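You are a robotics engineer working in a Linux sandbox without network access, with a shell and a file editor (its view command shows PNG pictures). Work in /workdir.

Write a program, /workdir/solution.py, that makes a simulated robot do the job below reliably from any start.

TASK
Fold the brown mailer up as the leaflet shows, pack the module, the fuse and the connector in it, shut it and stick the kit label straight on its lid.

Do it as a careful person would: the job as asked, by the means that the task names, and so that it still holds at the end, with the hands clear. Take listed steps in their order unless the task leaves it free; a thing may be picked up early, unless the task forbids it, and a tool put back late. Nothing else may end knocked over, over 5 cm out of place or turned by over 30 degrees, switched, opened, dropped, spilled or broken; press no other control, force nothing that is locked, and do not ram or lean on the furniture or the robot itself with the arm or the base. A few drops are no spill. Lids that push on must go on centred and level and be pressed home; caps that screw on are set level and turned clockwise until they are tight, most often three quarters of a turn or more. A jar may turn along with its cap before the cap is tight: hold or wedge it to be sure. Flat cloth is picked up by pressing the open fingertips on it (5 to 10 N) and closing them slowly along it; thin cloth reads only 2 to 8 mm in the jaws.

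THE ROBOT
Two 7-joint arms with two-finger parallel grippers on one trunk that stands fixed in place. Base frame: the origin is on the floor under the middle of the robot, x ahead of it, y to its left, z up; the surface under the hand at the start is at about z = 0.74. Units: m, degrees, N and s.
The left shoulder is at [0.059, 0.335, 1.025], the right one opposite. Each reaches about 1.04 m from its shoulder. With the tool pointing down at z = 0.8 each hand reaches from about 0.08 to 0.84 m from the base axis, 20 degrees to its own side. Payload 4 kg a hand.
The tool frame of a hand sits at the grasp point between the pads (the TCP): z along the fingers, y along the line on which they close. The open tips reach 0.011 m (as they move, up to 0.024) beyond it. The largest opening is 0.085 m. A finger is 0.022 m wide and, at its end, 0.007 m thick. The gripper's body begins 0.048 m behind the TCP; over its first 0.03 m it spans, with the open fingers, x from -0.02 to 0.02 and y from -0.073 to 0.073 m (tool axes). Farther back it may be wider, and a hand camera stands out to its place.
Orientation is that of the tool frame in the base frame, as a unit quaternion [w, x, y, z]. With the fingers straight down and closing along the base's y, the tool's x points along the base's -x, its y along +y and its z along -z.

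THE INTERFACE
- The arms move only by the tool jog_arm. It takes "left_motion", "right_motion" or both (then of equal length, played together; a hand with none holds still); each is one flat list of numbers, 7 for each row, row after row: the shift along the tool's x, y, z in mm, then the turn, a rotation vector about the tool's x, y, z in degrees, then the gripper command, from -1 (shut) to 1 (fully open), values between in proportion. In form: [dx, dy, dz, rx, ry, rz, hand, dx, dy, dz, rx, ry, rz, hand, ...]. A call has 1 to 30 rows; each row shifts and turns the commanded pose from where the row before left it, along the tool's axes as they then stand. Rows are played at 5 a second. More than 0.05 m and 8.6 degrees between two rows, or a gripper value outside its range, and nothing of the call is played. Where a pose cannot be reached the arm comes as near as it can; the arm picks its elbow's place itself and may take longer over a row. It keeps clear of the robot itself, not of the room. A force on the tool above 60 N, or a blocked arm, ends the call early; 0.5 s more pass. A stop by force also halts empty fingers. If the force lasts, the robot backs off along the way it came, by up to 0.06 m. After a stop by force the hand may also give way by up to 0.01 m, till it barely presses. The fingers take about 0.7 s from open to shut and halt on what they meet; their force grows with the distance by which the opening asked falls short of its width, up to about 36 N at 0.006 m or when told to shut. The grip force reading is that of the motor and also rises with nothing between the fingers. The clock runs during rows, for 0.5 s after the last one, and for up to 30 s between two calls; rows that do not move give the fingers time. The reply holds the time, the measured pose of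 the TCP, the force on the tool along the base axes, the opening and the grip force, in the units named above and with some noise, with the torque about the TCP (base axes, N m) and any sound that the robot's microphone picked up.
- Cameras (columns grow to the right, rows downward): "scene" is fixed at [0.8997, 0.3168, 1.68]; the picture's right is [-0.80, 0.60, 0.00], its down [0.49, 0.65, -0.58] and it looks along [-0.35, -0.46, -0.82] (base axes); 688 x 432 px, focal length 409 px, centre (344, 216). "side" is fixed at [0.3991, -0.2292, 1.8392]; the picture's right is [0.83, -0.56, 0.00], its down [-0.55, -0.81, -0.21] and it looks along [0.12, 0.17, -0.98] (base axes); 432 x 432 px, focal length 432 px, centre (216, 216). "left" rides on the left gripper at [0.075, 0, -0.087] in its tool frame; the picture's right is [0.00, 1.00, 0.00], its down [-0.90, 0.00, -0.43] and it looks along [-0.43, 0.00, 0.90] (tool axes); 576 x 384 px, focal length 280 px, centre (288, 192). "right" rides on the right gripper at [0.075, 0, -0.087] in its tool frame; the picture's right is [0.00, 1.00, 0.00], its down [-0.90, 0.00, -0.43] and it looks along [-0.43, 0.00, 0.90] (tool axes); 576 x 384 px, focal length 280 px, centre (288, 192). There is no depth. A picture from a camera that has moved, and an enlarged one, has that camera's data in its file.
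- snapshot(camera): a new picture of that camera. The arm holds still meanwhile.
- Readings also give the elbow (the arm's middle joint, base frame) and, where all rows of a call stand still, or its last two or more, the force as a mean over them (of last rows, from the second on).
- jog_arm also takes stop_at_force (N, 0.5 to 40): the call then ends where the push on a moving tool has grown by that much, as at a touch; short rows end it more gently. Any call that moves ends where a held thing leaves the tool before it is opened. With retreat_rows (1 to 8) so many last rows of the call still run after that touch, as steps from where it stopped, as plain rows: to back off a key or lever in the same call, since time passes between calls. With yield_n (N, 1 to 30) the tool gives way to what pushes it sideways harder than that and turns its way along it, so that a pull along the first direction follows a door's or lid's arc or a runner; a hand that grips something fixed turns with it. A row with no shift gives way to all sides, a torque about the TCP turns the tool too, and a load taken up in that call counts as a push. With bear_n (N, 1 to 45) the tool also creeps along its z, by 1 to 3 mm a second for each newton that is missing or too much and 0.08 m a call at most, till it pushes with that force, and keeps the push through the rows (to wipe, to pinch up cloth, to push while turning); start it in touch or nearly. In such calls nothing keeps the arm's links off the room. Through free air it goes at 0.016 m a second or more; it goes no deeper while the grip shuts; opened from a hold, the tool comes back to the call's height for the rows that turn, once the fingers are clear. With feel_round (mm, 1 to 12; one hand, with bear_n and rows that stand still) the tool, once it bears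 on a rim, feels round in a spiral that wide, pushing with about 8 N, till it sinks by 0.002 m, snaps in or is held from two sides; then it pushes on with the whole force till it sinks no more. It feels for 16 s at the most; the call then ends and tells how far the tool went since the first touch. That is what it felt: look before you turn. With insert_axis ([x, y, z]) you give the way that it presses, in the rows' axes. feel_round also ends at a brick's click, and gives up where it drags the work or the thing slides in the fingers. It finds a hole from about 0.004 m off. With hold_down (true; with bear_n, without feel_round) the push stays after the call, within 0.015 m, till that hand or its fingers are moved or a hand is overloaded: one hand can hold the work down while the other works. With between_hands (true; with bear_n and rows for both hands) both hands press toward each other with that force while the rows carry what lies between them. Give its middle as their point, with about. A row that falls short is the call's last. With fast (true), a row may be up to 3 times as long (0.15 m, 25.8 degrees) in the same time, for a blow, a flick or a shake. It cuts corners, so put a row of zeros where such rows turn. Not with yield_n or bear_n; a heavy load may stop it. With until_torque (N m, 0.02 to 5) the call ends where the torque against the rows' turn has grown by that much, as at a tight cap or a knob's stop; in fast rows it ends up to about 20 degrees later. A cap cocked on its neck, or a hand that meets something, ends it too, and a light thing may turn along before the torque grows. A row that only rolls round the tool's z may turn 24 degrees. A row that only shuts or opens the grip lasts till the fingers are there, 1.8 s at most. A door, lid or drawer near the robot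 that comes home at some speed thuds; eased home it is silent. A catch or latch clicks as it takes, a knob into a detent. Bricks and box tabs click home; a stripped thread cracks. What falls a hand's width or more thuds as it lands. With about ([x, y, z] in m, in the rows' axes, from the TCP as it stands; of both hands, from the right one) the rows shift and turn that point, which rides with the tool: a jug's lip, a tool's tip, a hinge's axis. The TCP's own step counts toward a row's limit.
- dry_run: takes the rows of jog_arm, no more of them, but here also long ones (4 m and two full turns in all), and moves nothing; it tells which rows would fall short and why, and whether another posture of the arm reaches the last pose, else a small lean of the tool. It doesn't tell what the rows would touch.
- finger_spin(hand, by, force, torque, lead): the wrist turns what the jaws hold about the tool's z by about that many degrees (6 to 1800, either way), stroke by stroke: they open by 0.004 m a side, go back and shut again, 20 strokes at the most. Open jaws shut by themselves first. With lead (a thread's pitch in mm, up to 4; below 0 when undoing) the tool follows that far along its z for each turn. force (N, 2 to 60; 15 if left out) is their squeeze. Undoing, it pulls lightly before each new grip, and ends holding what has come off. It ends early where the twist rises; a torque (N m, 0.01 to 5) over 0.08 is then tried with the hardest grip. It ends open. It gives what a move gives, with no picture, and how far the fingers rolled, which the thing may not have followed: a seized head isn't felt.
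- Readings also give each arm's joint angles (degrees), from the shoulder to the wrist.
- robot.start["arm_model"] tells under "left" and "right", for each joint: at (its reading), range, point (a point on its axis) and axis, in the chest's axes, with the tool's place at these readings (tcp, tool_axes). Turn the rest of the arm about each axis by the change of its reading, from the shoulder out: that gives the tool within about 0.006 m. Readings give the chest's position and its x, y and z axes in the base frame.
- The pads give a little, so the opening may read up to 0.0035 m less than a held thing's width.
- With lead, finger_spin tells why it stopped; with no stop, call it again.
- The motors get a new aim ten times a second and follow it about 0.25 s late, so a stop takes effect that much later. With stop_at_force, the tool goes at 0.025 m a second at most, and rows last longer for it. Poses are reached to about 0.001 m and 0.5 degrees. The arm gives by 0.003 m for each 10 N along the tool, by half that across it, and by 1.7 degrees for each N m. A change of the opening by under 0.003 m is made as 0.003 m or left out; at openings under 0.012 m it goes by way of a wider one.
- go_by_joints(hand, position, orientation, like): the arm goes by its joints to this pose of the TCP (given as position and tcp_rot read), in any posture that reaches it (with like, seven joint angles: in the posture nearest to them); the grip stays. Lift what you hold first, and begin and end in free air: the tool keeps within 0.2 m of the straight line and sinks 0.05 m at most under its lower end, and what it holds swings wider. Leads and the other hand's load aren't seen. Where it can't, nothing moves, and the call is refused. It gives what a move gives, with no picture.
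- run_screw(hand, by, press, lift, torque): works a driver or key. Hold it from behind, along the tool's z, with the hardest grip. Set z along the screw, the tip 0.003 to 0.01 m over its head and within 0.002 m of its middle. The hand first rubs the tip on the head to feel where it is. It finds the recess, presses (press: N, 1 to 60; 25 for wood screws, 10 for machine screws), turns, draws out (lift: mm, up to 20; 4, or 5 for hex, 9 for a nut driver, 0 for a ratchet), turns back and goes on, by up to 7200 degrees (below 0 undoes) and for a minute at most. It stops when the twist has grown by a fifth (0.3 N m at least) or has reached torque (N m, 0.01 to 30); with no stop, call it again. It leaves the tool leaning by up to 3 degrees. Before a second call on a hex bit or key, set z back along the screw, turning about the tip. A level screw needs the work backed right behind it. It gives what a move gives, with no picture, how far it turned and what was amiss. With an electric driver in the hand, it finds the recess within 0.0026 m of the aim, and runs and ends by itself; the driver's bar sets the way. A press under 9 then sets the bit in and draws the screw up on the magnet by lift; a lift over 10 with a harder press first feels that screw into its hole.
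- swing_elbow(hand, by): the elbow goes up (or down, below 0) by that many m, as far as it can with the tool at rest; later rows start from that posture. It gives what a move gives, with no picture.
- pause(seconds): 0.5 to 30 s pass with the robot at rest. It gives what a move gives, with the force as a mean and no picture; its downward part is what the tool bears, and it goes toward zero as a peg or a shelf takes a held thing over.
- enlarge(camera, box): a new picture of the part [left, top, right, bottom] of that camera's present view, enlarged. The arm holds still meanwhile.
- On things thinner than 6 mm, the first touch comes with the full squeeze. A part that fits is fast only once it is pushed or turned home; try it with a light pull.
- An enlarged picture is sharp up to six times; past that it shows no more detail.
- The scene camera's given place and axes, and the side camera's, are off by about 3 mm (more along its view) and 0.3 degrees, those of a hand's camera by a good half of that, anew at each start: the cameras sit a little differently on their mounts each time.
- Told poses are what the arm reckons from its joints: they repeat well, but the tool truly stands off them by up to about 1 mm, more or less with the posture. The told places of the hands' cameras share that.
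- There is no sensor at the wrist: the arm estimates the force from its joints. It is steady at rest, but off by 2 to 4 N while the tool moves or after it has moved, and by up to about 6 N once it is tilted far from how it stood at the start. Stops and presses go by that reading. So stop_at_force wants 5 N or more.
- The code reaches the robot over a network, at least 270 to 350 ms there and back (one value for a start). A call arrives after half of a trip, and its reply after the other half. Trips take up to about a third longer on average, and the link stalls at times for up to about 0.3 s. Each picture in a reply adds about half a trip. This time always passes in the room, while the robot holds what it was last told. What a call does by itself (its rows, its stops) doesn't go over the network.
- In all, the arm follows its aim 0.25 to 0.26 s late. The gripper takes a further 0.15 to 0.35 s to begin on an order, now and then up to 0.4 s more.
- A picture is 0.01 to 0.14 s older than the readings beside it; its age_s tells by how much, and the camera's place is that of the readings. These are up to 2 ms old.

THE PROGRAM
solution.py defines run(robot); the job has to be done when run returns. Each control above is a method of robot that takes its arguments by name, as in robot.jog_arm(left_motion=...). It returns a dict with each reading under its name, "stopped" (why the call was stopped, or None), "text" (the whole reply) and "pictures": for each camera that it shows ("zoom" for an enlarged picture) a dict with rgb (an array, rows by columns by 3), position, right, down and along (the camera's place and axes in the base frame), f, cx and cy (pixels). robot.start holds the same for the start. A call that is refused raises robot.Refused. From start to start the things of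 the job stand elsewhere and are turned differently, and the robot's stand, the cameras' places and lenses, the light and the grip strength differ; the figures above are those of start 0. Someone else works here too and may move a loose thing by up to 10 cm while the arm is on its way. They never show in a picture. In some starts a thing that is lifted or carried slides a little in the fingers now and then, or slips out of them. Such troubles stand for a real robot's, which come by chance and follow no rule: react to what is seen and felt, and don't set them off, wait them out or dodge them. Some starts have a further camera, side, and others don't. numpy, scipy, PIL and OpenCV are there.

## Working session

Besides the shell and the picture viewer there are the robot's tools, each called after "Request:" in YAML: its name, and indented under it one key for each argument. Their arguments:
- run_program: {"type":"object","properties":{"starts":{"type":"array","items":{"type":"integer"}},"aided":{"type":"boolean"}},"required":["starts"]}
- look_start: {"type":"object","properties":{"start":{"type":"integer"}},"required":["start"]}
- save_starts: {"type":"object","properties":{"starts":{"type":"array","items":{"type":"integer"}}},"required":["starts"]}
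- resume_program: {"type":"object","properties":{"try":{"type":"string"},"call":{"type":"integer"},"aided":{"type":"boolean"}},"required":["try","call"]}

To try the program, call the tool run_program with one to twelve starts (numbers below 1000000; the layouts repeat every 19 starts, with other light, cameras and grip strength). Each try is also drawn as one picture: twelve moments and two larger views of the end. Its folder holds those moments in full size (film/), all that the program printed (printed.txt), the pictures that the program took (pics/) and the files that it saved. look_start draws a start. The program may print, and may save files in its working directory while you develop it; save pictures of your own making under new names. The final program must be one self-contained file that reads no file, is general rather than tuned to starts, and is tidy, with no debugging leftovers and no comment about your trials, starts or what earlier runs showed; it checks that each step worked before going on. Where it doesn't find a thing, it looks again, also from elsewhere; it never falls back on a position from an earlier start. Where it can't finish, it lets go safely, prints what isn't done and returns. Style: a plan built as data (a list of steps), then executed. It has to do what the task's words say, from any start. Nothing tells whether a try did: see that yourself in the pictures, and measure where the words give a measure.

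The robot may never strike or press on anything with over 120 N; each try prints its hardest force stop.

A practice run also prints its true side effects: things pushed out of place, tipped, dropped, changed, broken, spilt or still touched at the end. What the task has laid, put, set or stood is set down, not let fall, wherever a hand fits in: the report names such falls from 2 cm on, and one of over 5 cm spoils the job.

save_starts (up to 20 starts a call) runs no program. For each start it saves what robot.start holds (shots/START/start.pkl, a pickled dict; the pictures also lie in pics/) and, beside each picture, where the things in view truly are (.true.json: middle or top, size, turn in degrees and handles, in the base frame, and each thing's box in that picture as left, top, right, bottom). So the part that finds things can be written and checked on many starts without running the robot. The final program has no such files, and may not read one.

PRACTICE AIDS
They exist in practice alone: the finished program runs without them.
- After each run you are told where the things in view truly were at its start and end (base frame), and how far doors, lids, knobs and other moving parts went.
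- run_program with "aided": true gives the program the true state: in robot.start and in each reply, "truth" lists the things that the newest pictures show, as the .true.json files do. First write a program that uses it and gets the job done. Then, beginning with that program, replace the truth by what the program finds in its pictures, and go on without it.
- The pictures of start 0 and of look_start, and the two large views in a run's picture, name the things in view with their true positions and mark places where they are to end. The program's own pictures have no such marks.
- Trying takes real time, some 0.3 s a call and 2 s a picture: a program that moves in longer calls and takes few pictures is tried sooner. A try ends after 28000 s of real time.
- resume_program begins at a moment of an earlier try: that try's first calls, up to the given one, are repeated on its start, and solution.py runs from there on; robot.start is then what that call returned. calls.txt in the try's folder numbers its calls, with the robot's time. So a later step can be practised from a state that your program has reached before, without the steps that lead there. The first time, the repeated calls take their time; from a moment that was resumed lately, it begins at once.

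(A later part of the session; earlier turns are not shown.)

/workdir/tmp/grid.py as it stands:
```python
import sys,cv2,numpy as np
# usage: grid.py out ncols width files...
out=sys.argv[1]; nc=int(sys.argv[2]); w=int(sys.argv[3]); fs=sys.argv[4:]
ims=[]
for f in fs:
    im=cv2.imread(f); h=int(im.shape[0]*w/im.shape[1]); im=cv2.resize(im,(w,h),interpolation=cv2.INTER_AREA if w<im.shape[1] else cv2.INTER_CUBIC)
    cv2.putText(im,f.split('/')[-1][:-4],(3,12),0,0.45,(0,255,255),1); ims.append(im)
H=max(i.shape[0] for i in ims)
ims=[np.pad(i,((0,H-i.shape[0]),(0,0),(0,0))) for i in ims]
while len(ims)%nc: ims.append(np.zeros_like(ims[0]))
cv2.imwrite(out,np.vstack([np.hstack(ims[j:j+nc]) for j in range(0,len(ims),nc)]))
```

```bash
cd /workdir; ls runs | tail -2; python tmp/grid.py tmp/a.png 4 480 $(ls runs/068*/pics/*.png | tail -13)
```

```text
067_start18
067_start4ls: cannot access 'runs/068*/pics/*.png': No such file or directory
Traceback (most recent call last):
  File "/workdir/tmp/grid.py", line 8, in <module>
    H=max(i.shape[0] for i in ims)
ValueError: max() iterable argument is empty
```

View /workdir/tmp/a.png

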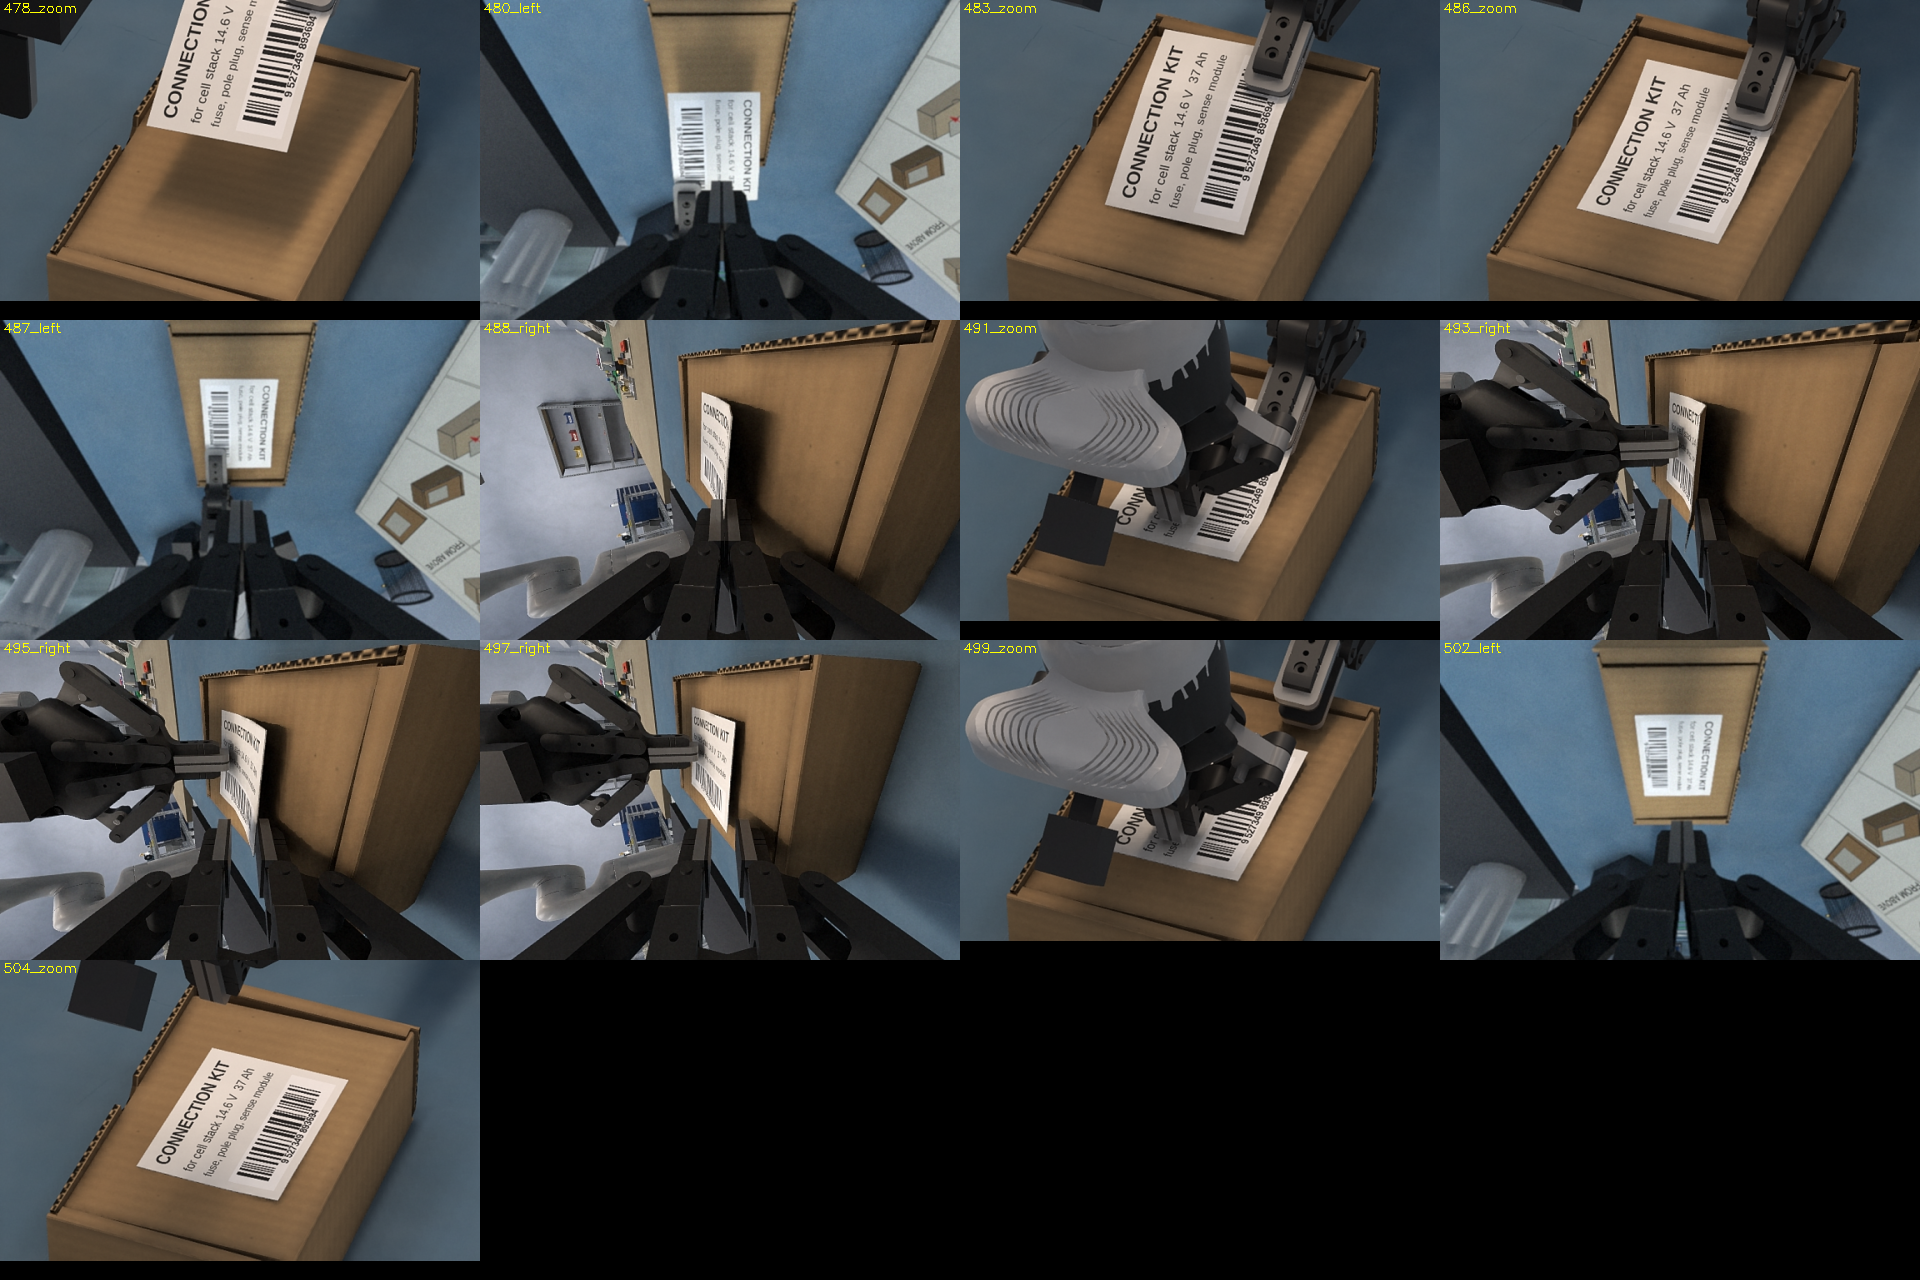

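```bash
cd /workdir; python tmp/grid.py tmp/a.png 4 480 $(ls runs/067_start18/pics/*.png | tail -13) $(ls runs/067_start4/pics/*.png | tail -13 | head -7)
```

```text
(no output)
```

View /workdir/tmp/a.png

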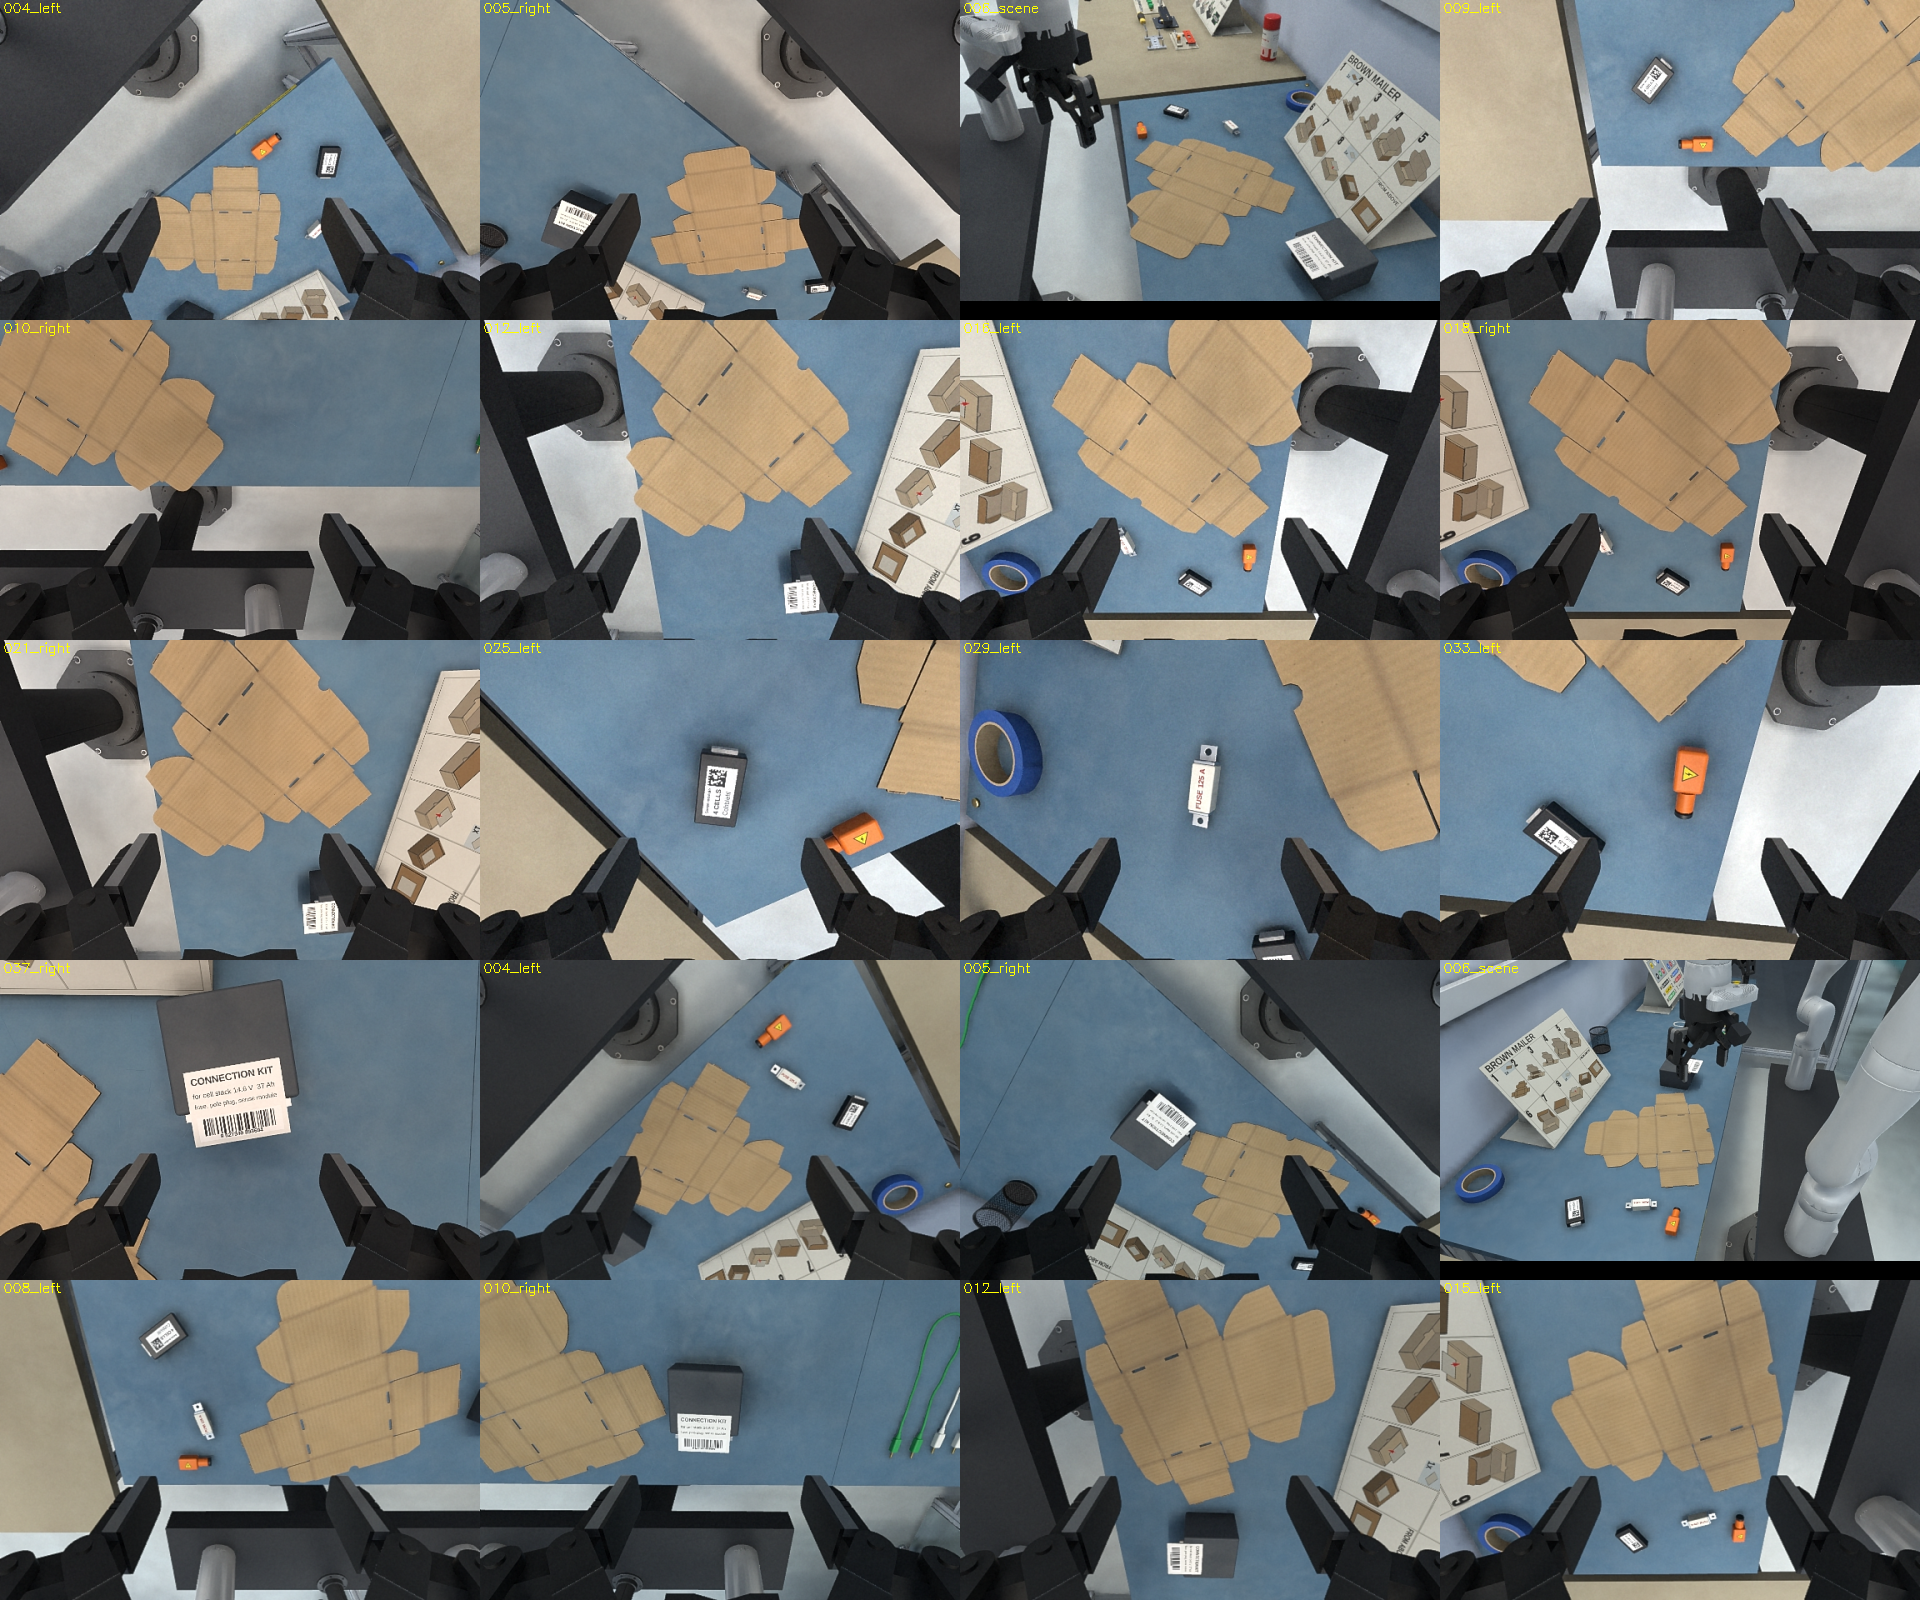

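```bash
cd /workdir && ls && ls src dev && cat src/10_base.py src/20_arms.py src/99_collect.py
```

```text
dev
pics
runs
shots
solution.py
src
start0
tmp
dev:
__pycache__
geom.py
kin.py
lib.py
ops.py

src:
10_base.py
20_arms.py
99_collect.py
"""Fold the mailer, pack the three parts, shut the lid and stick the kit label on it.

Lengths are in mm, angles in degrees. The mailer's frame has its origin under the middle
of its floor, x along its length, y from the front wall to the back wall, and z up.
"""
import re
from collections import namedtuple

import cv2
import numpy as np
from scipy import ndimage, sparse
from scipy.sparse.csgraph import dijkstra
from scipy.spatial.transform import Rotation

X, Y, Z = np.eye(3)
HANDS = ("left", "right")
OTHER = {"left": "right", "right": "left"}
OUTWARD = {"left": 1, "right": -1}  # the sign of the base's y on each hand's side
OPEN = 85.0                         # the largest opening
HIGH = 290.0                        # travel height of the grasp point over the table


class Trouble(Exception):
    """A step went wrong, and may be tried again."""


# ---------------------------------------------------------------- geometry

def sin(angle):
    return np.sin(np.radians(angle))


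def cos(angle):
    return np.cos(np.radians(angle))


def wrap(angle, period=360):
    return (angle + period / 2) % period - period / 2


def norm(v):
    return np.linalg.norm(v, axis=-1)


def unit(v):
    return v / norm(v)[..., None]


def heading(v):
    return np.degrees(np.arctan2(v[..., 1], v[..., 0]))


def rotation(vector):
    return cv2.Rodrigues(np.radians(vector))[0]


def steps(start, end, size):
    """Values from after start up to end, at most size apart."""
    count = max(1, int(np.ceil(np.abs(np.subtract(end, start)).max() / size)))
    return np.linspace(start, end, count + 1)[1:]


def through(keys, size):
    """Values from the first key through all others, at most size apart."""
    keys = np.array(keys, float)
    return [keys[0]] + [k for a, b in zip(keys, keys[1:]) for k in steps(a, b, size)]


def lean(towards, angle, camera):
    """Tool axes with the wrist leaning from upright one way, and the camera on a given side."""
    z = -towards * sin(angle) - Z * cos(angle)
    x = unit(camera - z * (camera @ z))
    return np.c_[x, np.cross(z, x), z]


def upright(axes):
    """The nearest tool axes that point straight down."""
    axis = np.cross(axes[:, 2], -Z)
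    angle = np.degrees(np.arctan2(norm(axis), -axes[2, 2]))
    return rotation(axis / (norm(axis) + 1e-9) * angle) @ axes


def tip_reach(gap):
    """How far the fingertips stand beyond the grasp point at this opening."""
    return np.sqrt(57.15 ** 2 - (gap / 2 - 4.9) ** 2) - 32.84


class Pose(namedtuple("Pose", "at axes gap rows", defaults=[1])):
    """A place and turn of the grasp point, an opening, and the fewest rows to get there."""

    def shift(self, by):
        return self._replace(at=self.at + by)

    def grip(self, gap):
        return self._replace(gap=gap)

    def slow(self, rows):
        return self._replace(rows=rows)


class Frame:
    """A level frame, in which the fingertips' places are given."""

    def __init__(self, origin, yaw):
        self.origin, self.yaw = np.array(origin, float), float(yaw)
        self.axes = rotation(Z * self.yaw)

    def to_base(self, points):
        return self.origin + np.asarray(points, float) @ self.axes.T

    def from_base(self, points):
        return (np.asarray(points, float) - self.origin) @ self.axes

    def tip(self, point, axes, gap=0.0, finger=None):
        """The pose with the point between the tips, or at the pad edge on the finger's side."""
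        side = 0 if finger is None else np.sign(axes[:, 1] @ finger)
        offset = axes @ [0, side * gap / 2, tip_reach(gap)]
        return Pose(self.to_base(point - offset), self.axes @ axes, gap)

    def touch(self, point, push, axes):
        """The pose in which the shut fingertips touch a face at the point, pushing one way."""
        x, y, z = push @ axes
        depth = 7 * abs(x) + 6.3 * abs(y) + 4 * np.hypot(x, z)
        return self.tip(point - push * depth + 4 * axes[:, 2], axes)


# ---------------------------------------------------------------- the arms

class Arms:
    """Moves both hands, and keeps track of the poses that they were told."""

    def __init__(self, robot):
        self.robot = robot
        self.readings = robot.start
        self.table = 740.0
        self.aim = {hand: self.measured(hand) for hand in HANDS}
        chest = np.array(robot.start["chest axes"]), np.array(robot.start["chest position"])
        self.shoulder = {}
        for hand in HANDS:
            model = robot.start["arm_model"][hand]
            joints = 1000 * (np.array(model["point"][1::2] + [model["tcp"]]) @ chest[0] + chest[1])
            self.shoulder[hand] = joints[0]
            self.links = norm(np.diff(joints, axis=0))

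    def read(self, hand, name):
        return np.array(self.readings[f"{hand}_{name}"], float)

    def gap(self, hand):
        return 1000 * float(self.read(hand, "finger_gap"))

    def measured(self, hand):
        axes = Rotation.from_quat(np.roll(self.read(hand, "tcp_rot"), -1)).as_matrix()
        return Pose(1000 * self.read(hand, "position"), axes, min(self.gap(hand), OPEN))

    def lag(self, hand):
        """How far the hand stands from its aim: the arm gives in proportion to its load."""
        return self.measured(hand).at - self.aim[hand].at

    def wait(self, seconds):
        self.readings = self.robot.pause(seconds=seconds)

    def split(self, hand, path, stride):
        rows, last = [], self.aim[hand]
        for pose in path:
            turn = Rotation.from_matrix(last.axes.T @ pose.axes).as_rotvec(degrees=True)
            count = int(np.ceil(max(pose.rows, norm(pose.at - last.at) / stride, norm(turn) / 8.2)))
            rows += [Pose(last.at + (pose.at - last.at) * k, last.axes @ rotation(turn * k), pose.gap)
                     for k in np.arange(1, count + 1) / count]
            last = pose
        return rows

    def encode(self, hand, rows):
        numbers = []
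        for last, pose in zip([self.aim[hand]] + rows, rows):
            turn = Rotation.from_matrix(last.axes.T @ pose.axes).as_rotvec(degrees=True)
            grip = np.clip(2 * pose.gap / OPEN - 1, -1, 1)
            numbers += [*((pose.at - last.at) @ last.axes), *turn, grip]
        return [float(n) for n in numbers]

    def move(self, paths, stride=30, carrying=False):
        """Play a list of poses for one hand or both. A hand with none keeps its push."""
        while any(paths.values()):
            rows = {hand: self.split(hand, path, stride) for hand, path in paths.items() if path}
            count = min(30, max(map(len, rows.values())))
            batch = {hand: (r + r[-1:] * count)[:count] for hand, r in rows.items()}
            self.readings = self.robot.jog_arm(
                **{f"{hand}_motion": self.encode(hand, r) for hand, r in batch.items()})
            self.aim.update({hand: r[-1] for hand, r in batch.items()})
            paths = {hand: r[count:] for hand, r in rows.items()}
            stop = self.readings["stopped"]
            if stop:
                row = re.search(r"row (\d+)", stop)
                done = min(int(row.group(1)) if row else count, count) - 1
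                paths = {hand: [self.aim[hand]] for hand in HANDS}
                paths.update({hand: batch[hand][done:] + r[count:] for hand, r in rows.items()})
                self.aim = {hand: self.measured(hand).grip(paths[hand][0].gap) for hand in HANDS}
                if carrying or "left the tool" not in stop:
                    raise Trouble(stop)
            for hand in rows:
                if any(key.startswith(hand) and "out of reach" in key for key in self.readings):
                    short = norm(self.lag(hand))
                    self.aim[hand] = self.measured(hand).grip(self.aim[hand].gap)
                    if short > 25:
                        raise Trouble(f"the {hand} hand can't reach its pose")

    def go(self, hand, *path, **options):
        self.move({hand: list(path)}, **options)

    def settle(self, hand, pose, rounds=2, limit=14):
        """Aim past the arm's give, until the hand truly stands at the pose."""
        for _ in range(rounds):
            extra = -self.lag(hand)
            self.go(hand, pose.shift(extra * min(1, limit / (norm(extra) + 1e-6))).slow(3))

    def press(self, hand, force):
        """Bring the downward push of a hand that already bears on something to this force."""
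        bearing, give = self.read(hand, "force")[2], self.lag(hand)[2]
        if bearing < 5:
            raise Trouble(f"the {hand} hand found nothing to bear on")
        deeper = np.clip(give * (force / bearing - 1), -10, 16)
        self.go(hand, self.aim[hand].shift(-Z * deeper).slow(4))

    def above(self, pose, height=HIGH):
        return Pose(np.r_[pose.at[:2], self.table + height], upright(pose.axes), pose.gap)

    def roll(self, hand, pose):
        """About how far the last joint stands from the middle of its range at this pose."""
        return wrap(heading(upright(pose.axes)[:, 0]) - heading(pose.at - self.shoulder[hand]))

    def route(self, hand, goal):
        """Straight up, then across at travel height, turning the way that the wrist can."""
        aim = self.aim[hand]
        start = self.above(aim, max(HIGH, aim.at[2] - self.table))
        wrist = aim.at - self.links[2] * aim.axes[:, 2]
        forearm = heading(wrist - 1000 * self.read(hand, "elbow"))
        yaw = heading(start.axes[:, 0])
        turn = (self.roll(hand, goal) + heading(goal.at - self.shoulder[hand])
                - wrap(yaw - forearm) - forearm)
        count = int(max(abs(turn) / 8, norm(goal.at - start.at) / 45)) + 1
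        across = [Pose(start.at + (goal.at - start.at) * k, rotation(Z * turn * k) @ start.axes,
                       goal.gap) for k in np.arange(1, count + 1) / count]
        return [start] + across

    def travel(self, goals, **options):
        """Take hands to upright poses at or over travel height."""
        self.move({hand: self.route(hand, goal) for hand, goal in goals.items()}, 45, **options)

    def resting(self, hand):
        at = np.array([380, 380 * OUTWARD[hand], self.table + HIGH])
        return Pose(at, lean(X, 0, X), self.aim[hand].gap)

    def slack(self, hand, at, axes):
        """Degrees that the elbow and the wrist have to spare, for any number of places."""
        upper, fore, tool = self.links
        line = at - tool * axes[:, 2] - self.shoulder[hand]
        span, along = norm(line), unit(line)
        bend = np.degrees(np.arccos(np.clip((span ** 2 - upper ** 2 - fore ** 2)
                                            / (2 * upper * fore), -1, 1)))
        ahead = np.clip((span ** 2 + fore ** 2 - upper ** 2) / (2 * span * fore), -1, 1)[..., None]
        top = unit(Z - along * along[..., 2:])
        wrist = 180
        for swing in np.arange(-30, 61, 15) * OUTWARD[hand]:
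            elbow = top * cos(swing) + np.cross(top, along) * sin(swing)
            forearm = along * ahead - elbow * np.sqrt(1 - ahead ** 2)
            wrist = np.minimum(wrist, np.degrees(np.arccos(np.clip(forearm @ axes[:, 2], -1, 1))))
        return np.minimum.reduce([145 - bend, bend - 12, 117 - wrist])


def run(robot):
    import pickle
    a=Arms(robot); pics=[(c,'start',robot.start['pictures'][c]) for c in robot.start['pictures']]; T={t['name']:t for t in robot.start['truth']}
    def snap(c,tag):
        r=robot.snapshot(camera=c); pics.append((c,tag,r['pictures'][c])); T.update({t['name']:t for t in r['truth']})
    def jt(tag): print(tag,*[(np.round(a.lag(h),1).tolist(),a.read(h,'joint angles').round().tolist()) for h in HANDS])
    a.travel({h:Pose(np.array([330,270*OUTWARD[h],1130.]),lean(X,0,rotation(Z*140*OUTWARD[h])@X),OPEN) for h in HANDS}); jt('A')
    for h in HANDS: snap(h,'A')
    snap('scene','A')
    a.travel({h:Pose(np.array([550,270*OUTWARD[h],1100.]),lean(X,0,X),OPEN) for h in HANDS}); jt('B')
    for h in HANDS: snap(h,'B')
    m=T['brown mailer']; F=Frame(np.array(m['centre'])*1000,m['yaw']); c=F.to_base([0,50,0])
    for h in HANDS:
        for s in(1,-1):
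            at=np.array([min(c[0],560),c[1]+s*40*OUTWARD[h],1060]); a.travel({h:Pose(at,lean(X,0,Y*s*OUTWARD[h]),OPEN),OTHER[h]:a.resting(OTHER[h])}); snap(h,'C'); jt('C')
    for h,n in(('left','module'),('left','fuse'),('left','connector'),('right','kit label')):
        t=T[n]; c=np.array(t['centre'])*1000; d=c-a.shoulder[h]; d[2]=0
        cam=rotation(Z*(t['yaw']+7))@X if h=='left' else unit(d); cam*=np.sign(cam@d)
        R=lean(-unit(d),np.clip((norm(d)-550)/5,0,30),cam); p=Pose(c-R[:,2]*120+[6,-5,0],R,OPEN)
        a.travel({h:a.above(p),OTHER[h]:a.resting(OTHER[h])}); a.go(h,p); snap(h,n)
    pickle.dump((pics,T),open('survey.pkl','wb'))
```

```bash
cd /workdir && cat dev/lib.py
```

```text
import numpy as np, json, time
from scipy.spatial.transform import Rotation as Rot
np.set_printoptions(precision=4,suppress=True,linewidth=200)
def q2R(q): return Rot.from_quat([q[1],q[2],q[3],q[0]]).as_matrix()
def R2q(R):
    q=Rot.from_matrix(R).as_quat(); return [float(q[3]),float(q[0]),float(q[1]),float(q[2])]
def Rz(d): return Rot.from_euler('z',d,degrees=True).as_matrix()
def Rx(d): return Rot.from_euler('x',d,degrees=True).as_matrix()
def Ry(d): return Rot.from_euler('y',d,degrees=True).as_matrix()
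def unit(v): v=np.asarray(v,float); return v/np.linalg.norm(v)
def frame(z,x):
    z=unit(z); x=np.asarray(x,float); x=unit(x-z*(x@z)); return np.c_[x,np.cross(z,x),z]
DOWN=np.diag([-1.,1,-1])
class Bot:
    def __init__(s,robot):
        s.r=robot; s.last=robot.start; s.truth={}
        if 'left_position' not in s.last: s.last=robot.pause(seconds=0.5)
        s.cmd={h:s.meas(h) for h in('left','right')}
        s.grip={h:float(np.clip(s.last[h+'_finger_gap']/0.085*2-1,-1,1)) for h in('left','right')}
        s.note(robot.start)
        import os,pickle
        k=np.array(s.key().split('/')[-1].split('_'),float); F=os.listdir('/workdir/tmp/cmd')
        D=[np.abs((np.array(f.split('_'),float)-k)*([1000]*6+[0.3])).max() for f in F]
        if k[-1]>1:
            if min(D)<1.5: s.cmd,s.grip=pickle.load(open('/workdir/tmp/cmd/'+F[int(np.argmin(D))],'rb'))
            else: print('commanded poses NOT restored',min(D),k)
            for h in s.cmd:
                if np.linalg.norm(s.last[h+'_force'])<7 and np.linalg.norm(s.meas(h)[0]-s.cmd[h][0])>0.004: s.cmd[h]=s.meas(h)
        import pickle; st=pickle.load(open('/workdir/shots/0/start.pkl','rb'))
        s.arm={h:Arm(st,h) for h in('left','right')}
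    def q(s,h): return np.radians(s.last[h+'_joint angles'])
    def jpath(s,h,p,R,g=None,q0=None):
        a=s.arm[h]; q0=s.q(h) if q0 is None else q0; q1=a.best(p,R)
        if q1 is None: raise RuntimeError(f'no posture {h} {p}')
        n=max(2,int(np.abs(q1-q0).max()/np.radians(7))+1)
        return [a.fk(q0+(q1-q0)*t)[:2]+(g,) for t in np.arange(1,n)/n]+[(p,R,g)]
    def travel(s,**T):
        r=s.go(**{h:s.jpath(h,*t) for h,t in T.items()},step=0.045,turn=8.4)
        return r
    def note(s,r):
        if 'left_position' in r: s.last=r
        for t in r.get('truth',[]) or []: s.truth[t['name']]=t
        return r
    def meas(s,h): return np.array(s.last[h+'_position'],float),q2R(s.last[h+'_tcp_rot'])
    def rows(s,h,way,step=0.03,turn=7,n=None):
        p,R=s.cmd[h]; g=s.grip[h]; out=[]
        for w in way:
            p1=p if w[0] is None else np.asarray(w[0],float); R1=R if w[1] is None else w[1]
            g1=w[2] if len(w)>2 and w[2] is not None else g
            rv=Rot.from_matrix(R.T@R1).as_rotvec()
            k=max(1,int(np.ceil(np.linalg.norm(p1-p)/step)),int(np.ceil(np.degrees(np.linalg.norm(rv))/turn)))
            if len(w)>3: k=max(k,w[3])
            for i in range(1,k+1): out.append((p+(p1-p)*i/k,R@Rot.from_rotvec(rv*i/k).as_matrix(),g1))
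            p,R,g=p1,R1,g1
        return out
    def flat(s,h,poses):
        p,R=s.cmd[h]; out=[]
        for p1,R1,g in poses:
            out+=list(R.T@(p1-p)*1000)+list(np.degrees(Rot.from_matrix(R.T@R1).as_rotvec()))+[g]
            p,R=p1,R1
        return [float(x) for x in out]
    def go(s,left=None,right=None,step=0.03,turn=7,**kw):
        P={h:s.rows(h,w,step,turn) for h,w in(('left',left),('right',right)) if w}
        n=max(len(v) for v in P.values())
        for h in P: P[h]+= [P[h][-1]]*(n-len(P[h]))
        i=0
        while i<n:
            want=dict(s.cmd)
            r=s.note(s.r.jog_arm(**{h+'_motion':s.flat(h,P[h][i:i+30]) for h in P},**kw))
            for h in P:
                p,R,g=P[h][i:i+30][-1]; s.cmd[h]=(p,R); s.grip[h]=g
            short=[k for k in r if 'out of reach' in k]
            for k in short: print('SHORT',k,r[k]); s.cmd[k.split()[0]]=s.meas(k.split()[0])
            if 'bear_n' in kw:
                for h in P: s.cmd[h]=s.meas(h)
            if r['stopped']:
                for h in s.cmd: s.cmd[h]=s.meas(h)
                if 'as much as was asked' not in r['stopped']: print('STOP',r['stopped'][11:60])
                if 'left the tool' not in r['stopped']: break
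                i+=int(r['stopped'].split('row ')[1].split()[0])-1
                for h in s.cmd:
                    if h not in P: P[h]=[want[h]+(s.grip[h],)]*n
                continue
            i+=30
        import pickle; pickle.dump((s.cmd,s.grip),open(s.key(),'wb'))
        return r
    def key(s): return '/workdir/tmp/cmd/'+'_'.join(str(x) for x in list(s.last['left_position'])+list(s.last['right_position'])+[s.last['time_s']])
    def resync(s): s.cmd={h:s.meas(h) for h in s.cmd}
    def show(s,tag=''):
        r=s.last
        print(tag,'t',r['time_s'],*[f"| {h[0]} {np.array(r[h+'_position'])} err {np.round((s.meas(h)[0]-s.cmd[h][0])*1000,1)} F {np.array(r[h+'_force'])} gap {r[h+'_finger_gap']}" for h in('left','right')])
    def snap(s,c): return s.note(s.r.snapshot(camera=c))
    def zoom(s,c,box): return s.note(s.r.enlarge(camera=c,box=[int(b) for b in box]))
    def mailer(s):
        m=s.truth['brown mailer']; return np.array([m['centre'][0],m['centre'][1],0.74]),Rz(m['yaw'])
    def angles(s,r):
        print('   ',{t['name'][13:]:t['now'] for t in r.get('truth',[]) if 'now' in t},[(t['centre'],t['yaw'],t['tilt']) for t in r.get('truth',[]) if t['name']=='brown mailer'])
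def proj(pic,P):
    d=np.asarray(P,float)-pic['position']; z=d@pic['along']
    return np.stack([pic['cx']+pic['f']*(d@pic['right'])/z,pic['cy']+pic['f']*(d@pic['down'])/z],-1)
def zoom_at(b,c,P,half):
    pic=b.r.start['pictures'][c] if c in b.r.start['pictures'] else b.pics[c]
    u,v=proj(pic,P); H,W=pic['rgb'].shape[:2]; k=half*pic['f']/((np.asarray(P)-pic['position'])@pic['along'])
    return b.zoom(c,[max(0,u-k*W/H),max(0,v-k),min(W,u+k*W/H),min(H,v+k)])
def tip_pose(P,R,off=(0,0,0.024)): return (np.asarray(P)-R@np.asarray(off),R)
def loadpic(f):
    import cv2
    p={k:(np.array(v) if isinstance(v,list) else v) for k,v in json.load(open(f[:-4]+'.json')).items()}; p['rgb']=cv2.imread(f)[:,:,::-1].copy(); return p
def backproj(pic,uv,z):
    uv=np.asarray(uv,float); d=pic['along']+((uv[...,0:1]-pic['cx'])*pic['right']+(uv[...,1:2]-pic['cy'])*pic['down'])/pic['f']
    return pic['position']+d*((z-pic['position'][2])/d[...,2:3])
class Arm:
    def __init__(s,start,h):
        m=start['arm_model'][h]; C=np.array(start['chest axes']).T; c=np.array(start['chest position'])
        s.q0=np.radians(m['at']); s.lo,s.hi=np.radians(m['range']).T
        s.pt=np.array(m['point'])@C.T+c; s.ax=np.array([unit(a) for a in np.array(m['axis'])@C.T])
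        s.p0=C@m['tcp']+c; u,_,v=np.linalg.svd(C@np.array(m['tool_axes']).T); s.R0=u@v
    def fk(s,q):
        R=np.eye(3); t=np.zeros(3); pts=[]; axs=[]
        Rs=Rot.from_rotvec(s.ax*(q-s.q0)[:,None]).as_matrix()
        for i in range(7):
            pts.append(R@s.pt[i]+t); axs.append(R@s.ax[i])
            t=R@(s.pt[i]-Rs[i]@s.pt[i])+t; R=R@Rs[i]
        return R@s.p0+t,R@s.R0,np.array(pts),np.array(axs)
    def ik(s,p,R,q,n=60):
        q=np.array(q,float)
        for _ in range(n):
            p1,R1,pts,axs=s.fk(q)
            e=np.r_[p-p1,0.3*Rot.from_matrix(R@R1.T).as_rotvec()]
            if np.linalg.norm(e)<1e-4: return q
            J=np.r_[np.cross(axs,p1-pts).T,0.3*axs.T]
            d=J.T@np.linalg.solve(J@J.T+1e-4*np.eye(6),e)
            q=np.clip(q+d*min(1,0.4/np.abs(d).max()),s.lo,s.hi)
        return None

    def cost(s,q):
        m=np.minimum(q-s.lo,s.hi-q)
        return np.sum(np.maximum(0,np.radians(25)-m)**2)*20+0.15*q[2]**2+0.03*q[4]**2
    def best(s,p,R,all=False):
        out=[]; side=np.sign(s.pt[0][1]); az=np.arctan2(p[1]-s.pt[0][1],p[0]-s.pt[0][0])
        for j3 in (0,-0.6,0.6,-1.2,1.2):
            for j7 in (-2,0,2):
                q=s.ik(p,R,[-side*az+j3*0.6,0.6,j3,1.5,0,1.1,j7])
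                if q is not None and q[1]>-0.3: out.append((s.cost(q),q))
        if not out: return None
        return min(out,key=lambda t:t[0])[1]

def tipz(h): return 24.1-(56.94-np.sqrt(57.15**2-(h-4.9)**2))
def sind(a): return np.sin(np.radians(a))
def cosd(a): return np.cos(np.radians(a))
class Work:
    """poses in the mailer frame, mm"""
    def __init__(s,b):
        if 'brown mailer' not in b.truth: b.snap('side')
        if 'brown mailer' not in b.truth: b.snap('scene')
        s.b=b; s.O,s.M=b.mailer()
    def W(s,*p): return s.O+s.M@np.array(p if len(p)==3 else p[0],float)/1000
    def pose(s,p,R,gap=0,side=0,n=None,off=None):
        """tip edge of finger `side` (0: middle) at p; R in mailer frame"""
        if np.ndim(side): side=np.sign(R[:,1]@np.asarray(side,float))
        o=np.array([0,side*gap/2,tipz(gap/2)]) if off is None else np.array(off,float)
        t=(s.W(np.array(p,float)-R@o),s.M@R,min(1.0,gap/85*2-1))
        return t+(n,) if n else t
    def look(s,tag,c='side',h='right',thr=0.4):
        b=s.b; r=b.snap(c)
        sh=lambda n:''.join(x[0].upper() for x in n.split()[2:]).replace('LL','Lw').replace('RL','Rw')
        now={sh(t['name']):round(t['now']) for t in r['truth'] if 'now' in t}
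        now.update({'at':(round(t['centre'][0]*1000),round(t['centre'][1]*1000),round(t['yaw']),t['tilt']) for t in r['truth'] if t['name']=='brown mailer'})
        old=s.__dict__.setdefault('old',{}); out=[]
        for h in('left','right'):
            F=np.round(s.M.T@b.last[h+'_force']).astype(int); e=np.round(s.M.T@(b.meas(h)[0]-b.cmd[h][0])*1000).astype(int)
            if h not in old or np.abs(old[h]-np.r_[F,e]).max()>=3: out.append(f"{h[0]}:F{F.tolist()}e{e.tolist()}"); old[h]=np.r_[F,e]
        print(str(tag).replace(', ',','),*[x.replace(', ',',') for x in out+[f'{k}={v}' for k,v in now.items() if old.get(k,0)!=v]]); old.update(now)
        return r
    def sync(s): s.O,s.M=s.b.mailer()
def lean(up,cam):
    """tool frame from the direction tip->wrist and the camera's side"""
    return frame(-np.asarray(up,float),cam)
def angs(r,thr=0.4):
    return {t['name'][13:]:t['now'] for t in r['truth'] if 'now' in t and abs(t['now'])>thr}
def cage(b,goal,goal_yaw,clear=1.0,z=0.7,gap=0,tilt=0,diag=None,per=3,parts=1):
    import kin
    O,M=b.mailer(); y0=b.truth['brown mailer']['yaw']; d=(goal_yaw-y0+180)%360-180
    n=max(4,int(abs(d)/per)); T=np.linspace(0,1,n+1)
    path=[(O+(np.r_[goal,0.74]-O)*t,Rz(y0+d*t)) for t in T]
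    Om,Mm=path[n//2]
    sg=diag or max((1,-1),key=lambda s:abs((Mm@[145,s*68,0])[1]))
    def pose(O,M,sx,cam,c,z): 
        R=M@lean([sx*sind(tilt),0,cosd(tilt)],[0,cam,0]); out=R[:,1]*np.sign(R[:,1]@M[:,0]*sx)
        x=139+c+(6.3 if gap==0 else 0)
        return (O+(M@np.array([sx*x,sx*sg*(57.5+11+c),z+4.5*sind(tilt)])-out*gap/2-R[:,2]*tipz(gap/2))/1000,R,gap/42.5-1)
    sl=1 if (Mm@[145,sg*68,0])[1]>0 else -1; S={'left':sl,'right':-sl}; C={}
    for h in S:
        o=[]
        for cam in(1,-1):
            m,j=kin.margin(h,[pose(O,M,S[h],cam,1,1)[:2] for O,M in path[::3]]); o.append((round(max(abs(j[0]),abs(j[1]))),cam,round(m)))
        C[h]=min(o)[1]; print(h,S[h],min(o),end=' ')
    print()
    for h in S: b.travel(**{h:pose(O,M,S[h],C[h],6,90)})
    b.go(**{h:[pose(O,M,S[h],C[h],6,10),pose(O,M,S[h],C[h],6,z)+(3,),pose(O,M,S[h],C[h],clear,z)+(3,)] for h in S})
    def rep(): print('   ',*[(np.round((b.meas(h)[0]-b.cmd[h][0])*1000,1).tolist(),b.last[h+'_force']) for h in S])
    rep()
    for seg in np.array_split(np.arange(1,n+1),parts):
        b.go(**{h:[pose(*path[i],S[h],C[h],clear,z) for i in seg] for h in S}); rep()
    O,M=path[-1]
    b.go(**{h:[pose(O,M,S[h],C[h],6,z+1),pose(O,M,S[h],C[h],6,150)] for h in S})
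    b.snap('side'); t=b.truth['brown mailer']; print('=>',t['centre'],t['yaw'],'goal',goal,goal_yaw)
def zoom_tool(b,h,pt,half=14):
    d=np.array(pt,float)-[75,0,-87]; z=d@[-0.43,0,0.903]; u=288+280*d[1]/z; v=192+280*(d@[-0.903,0,-0.43])/z; k=280*half/z
    return b.zoom(h,[max(0,u-1.5*k),max(0,v-k),min(576,u+1.5*k),min(384,v+k)])
```

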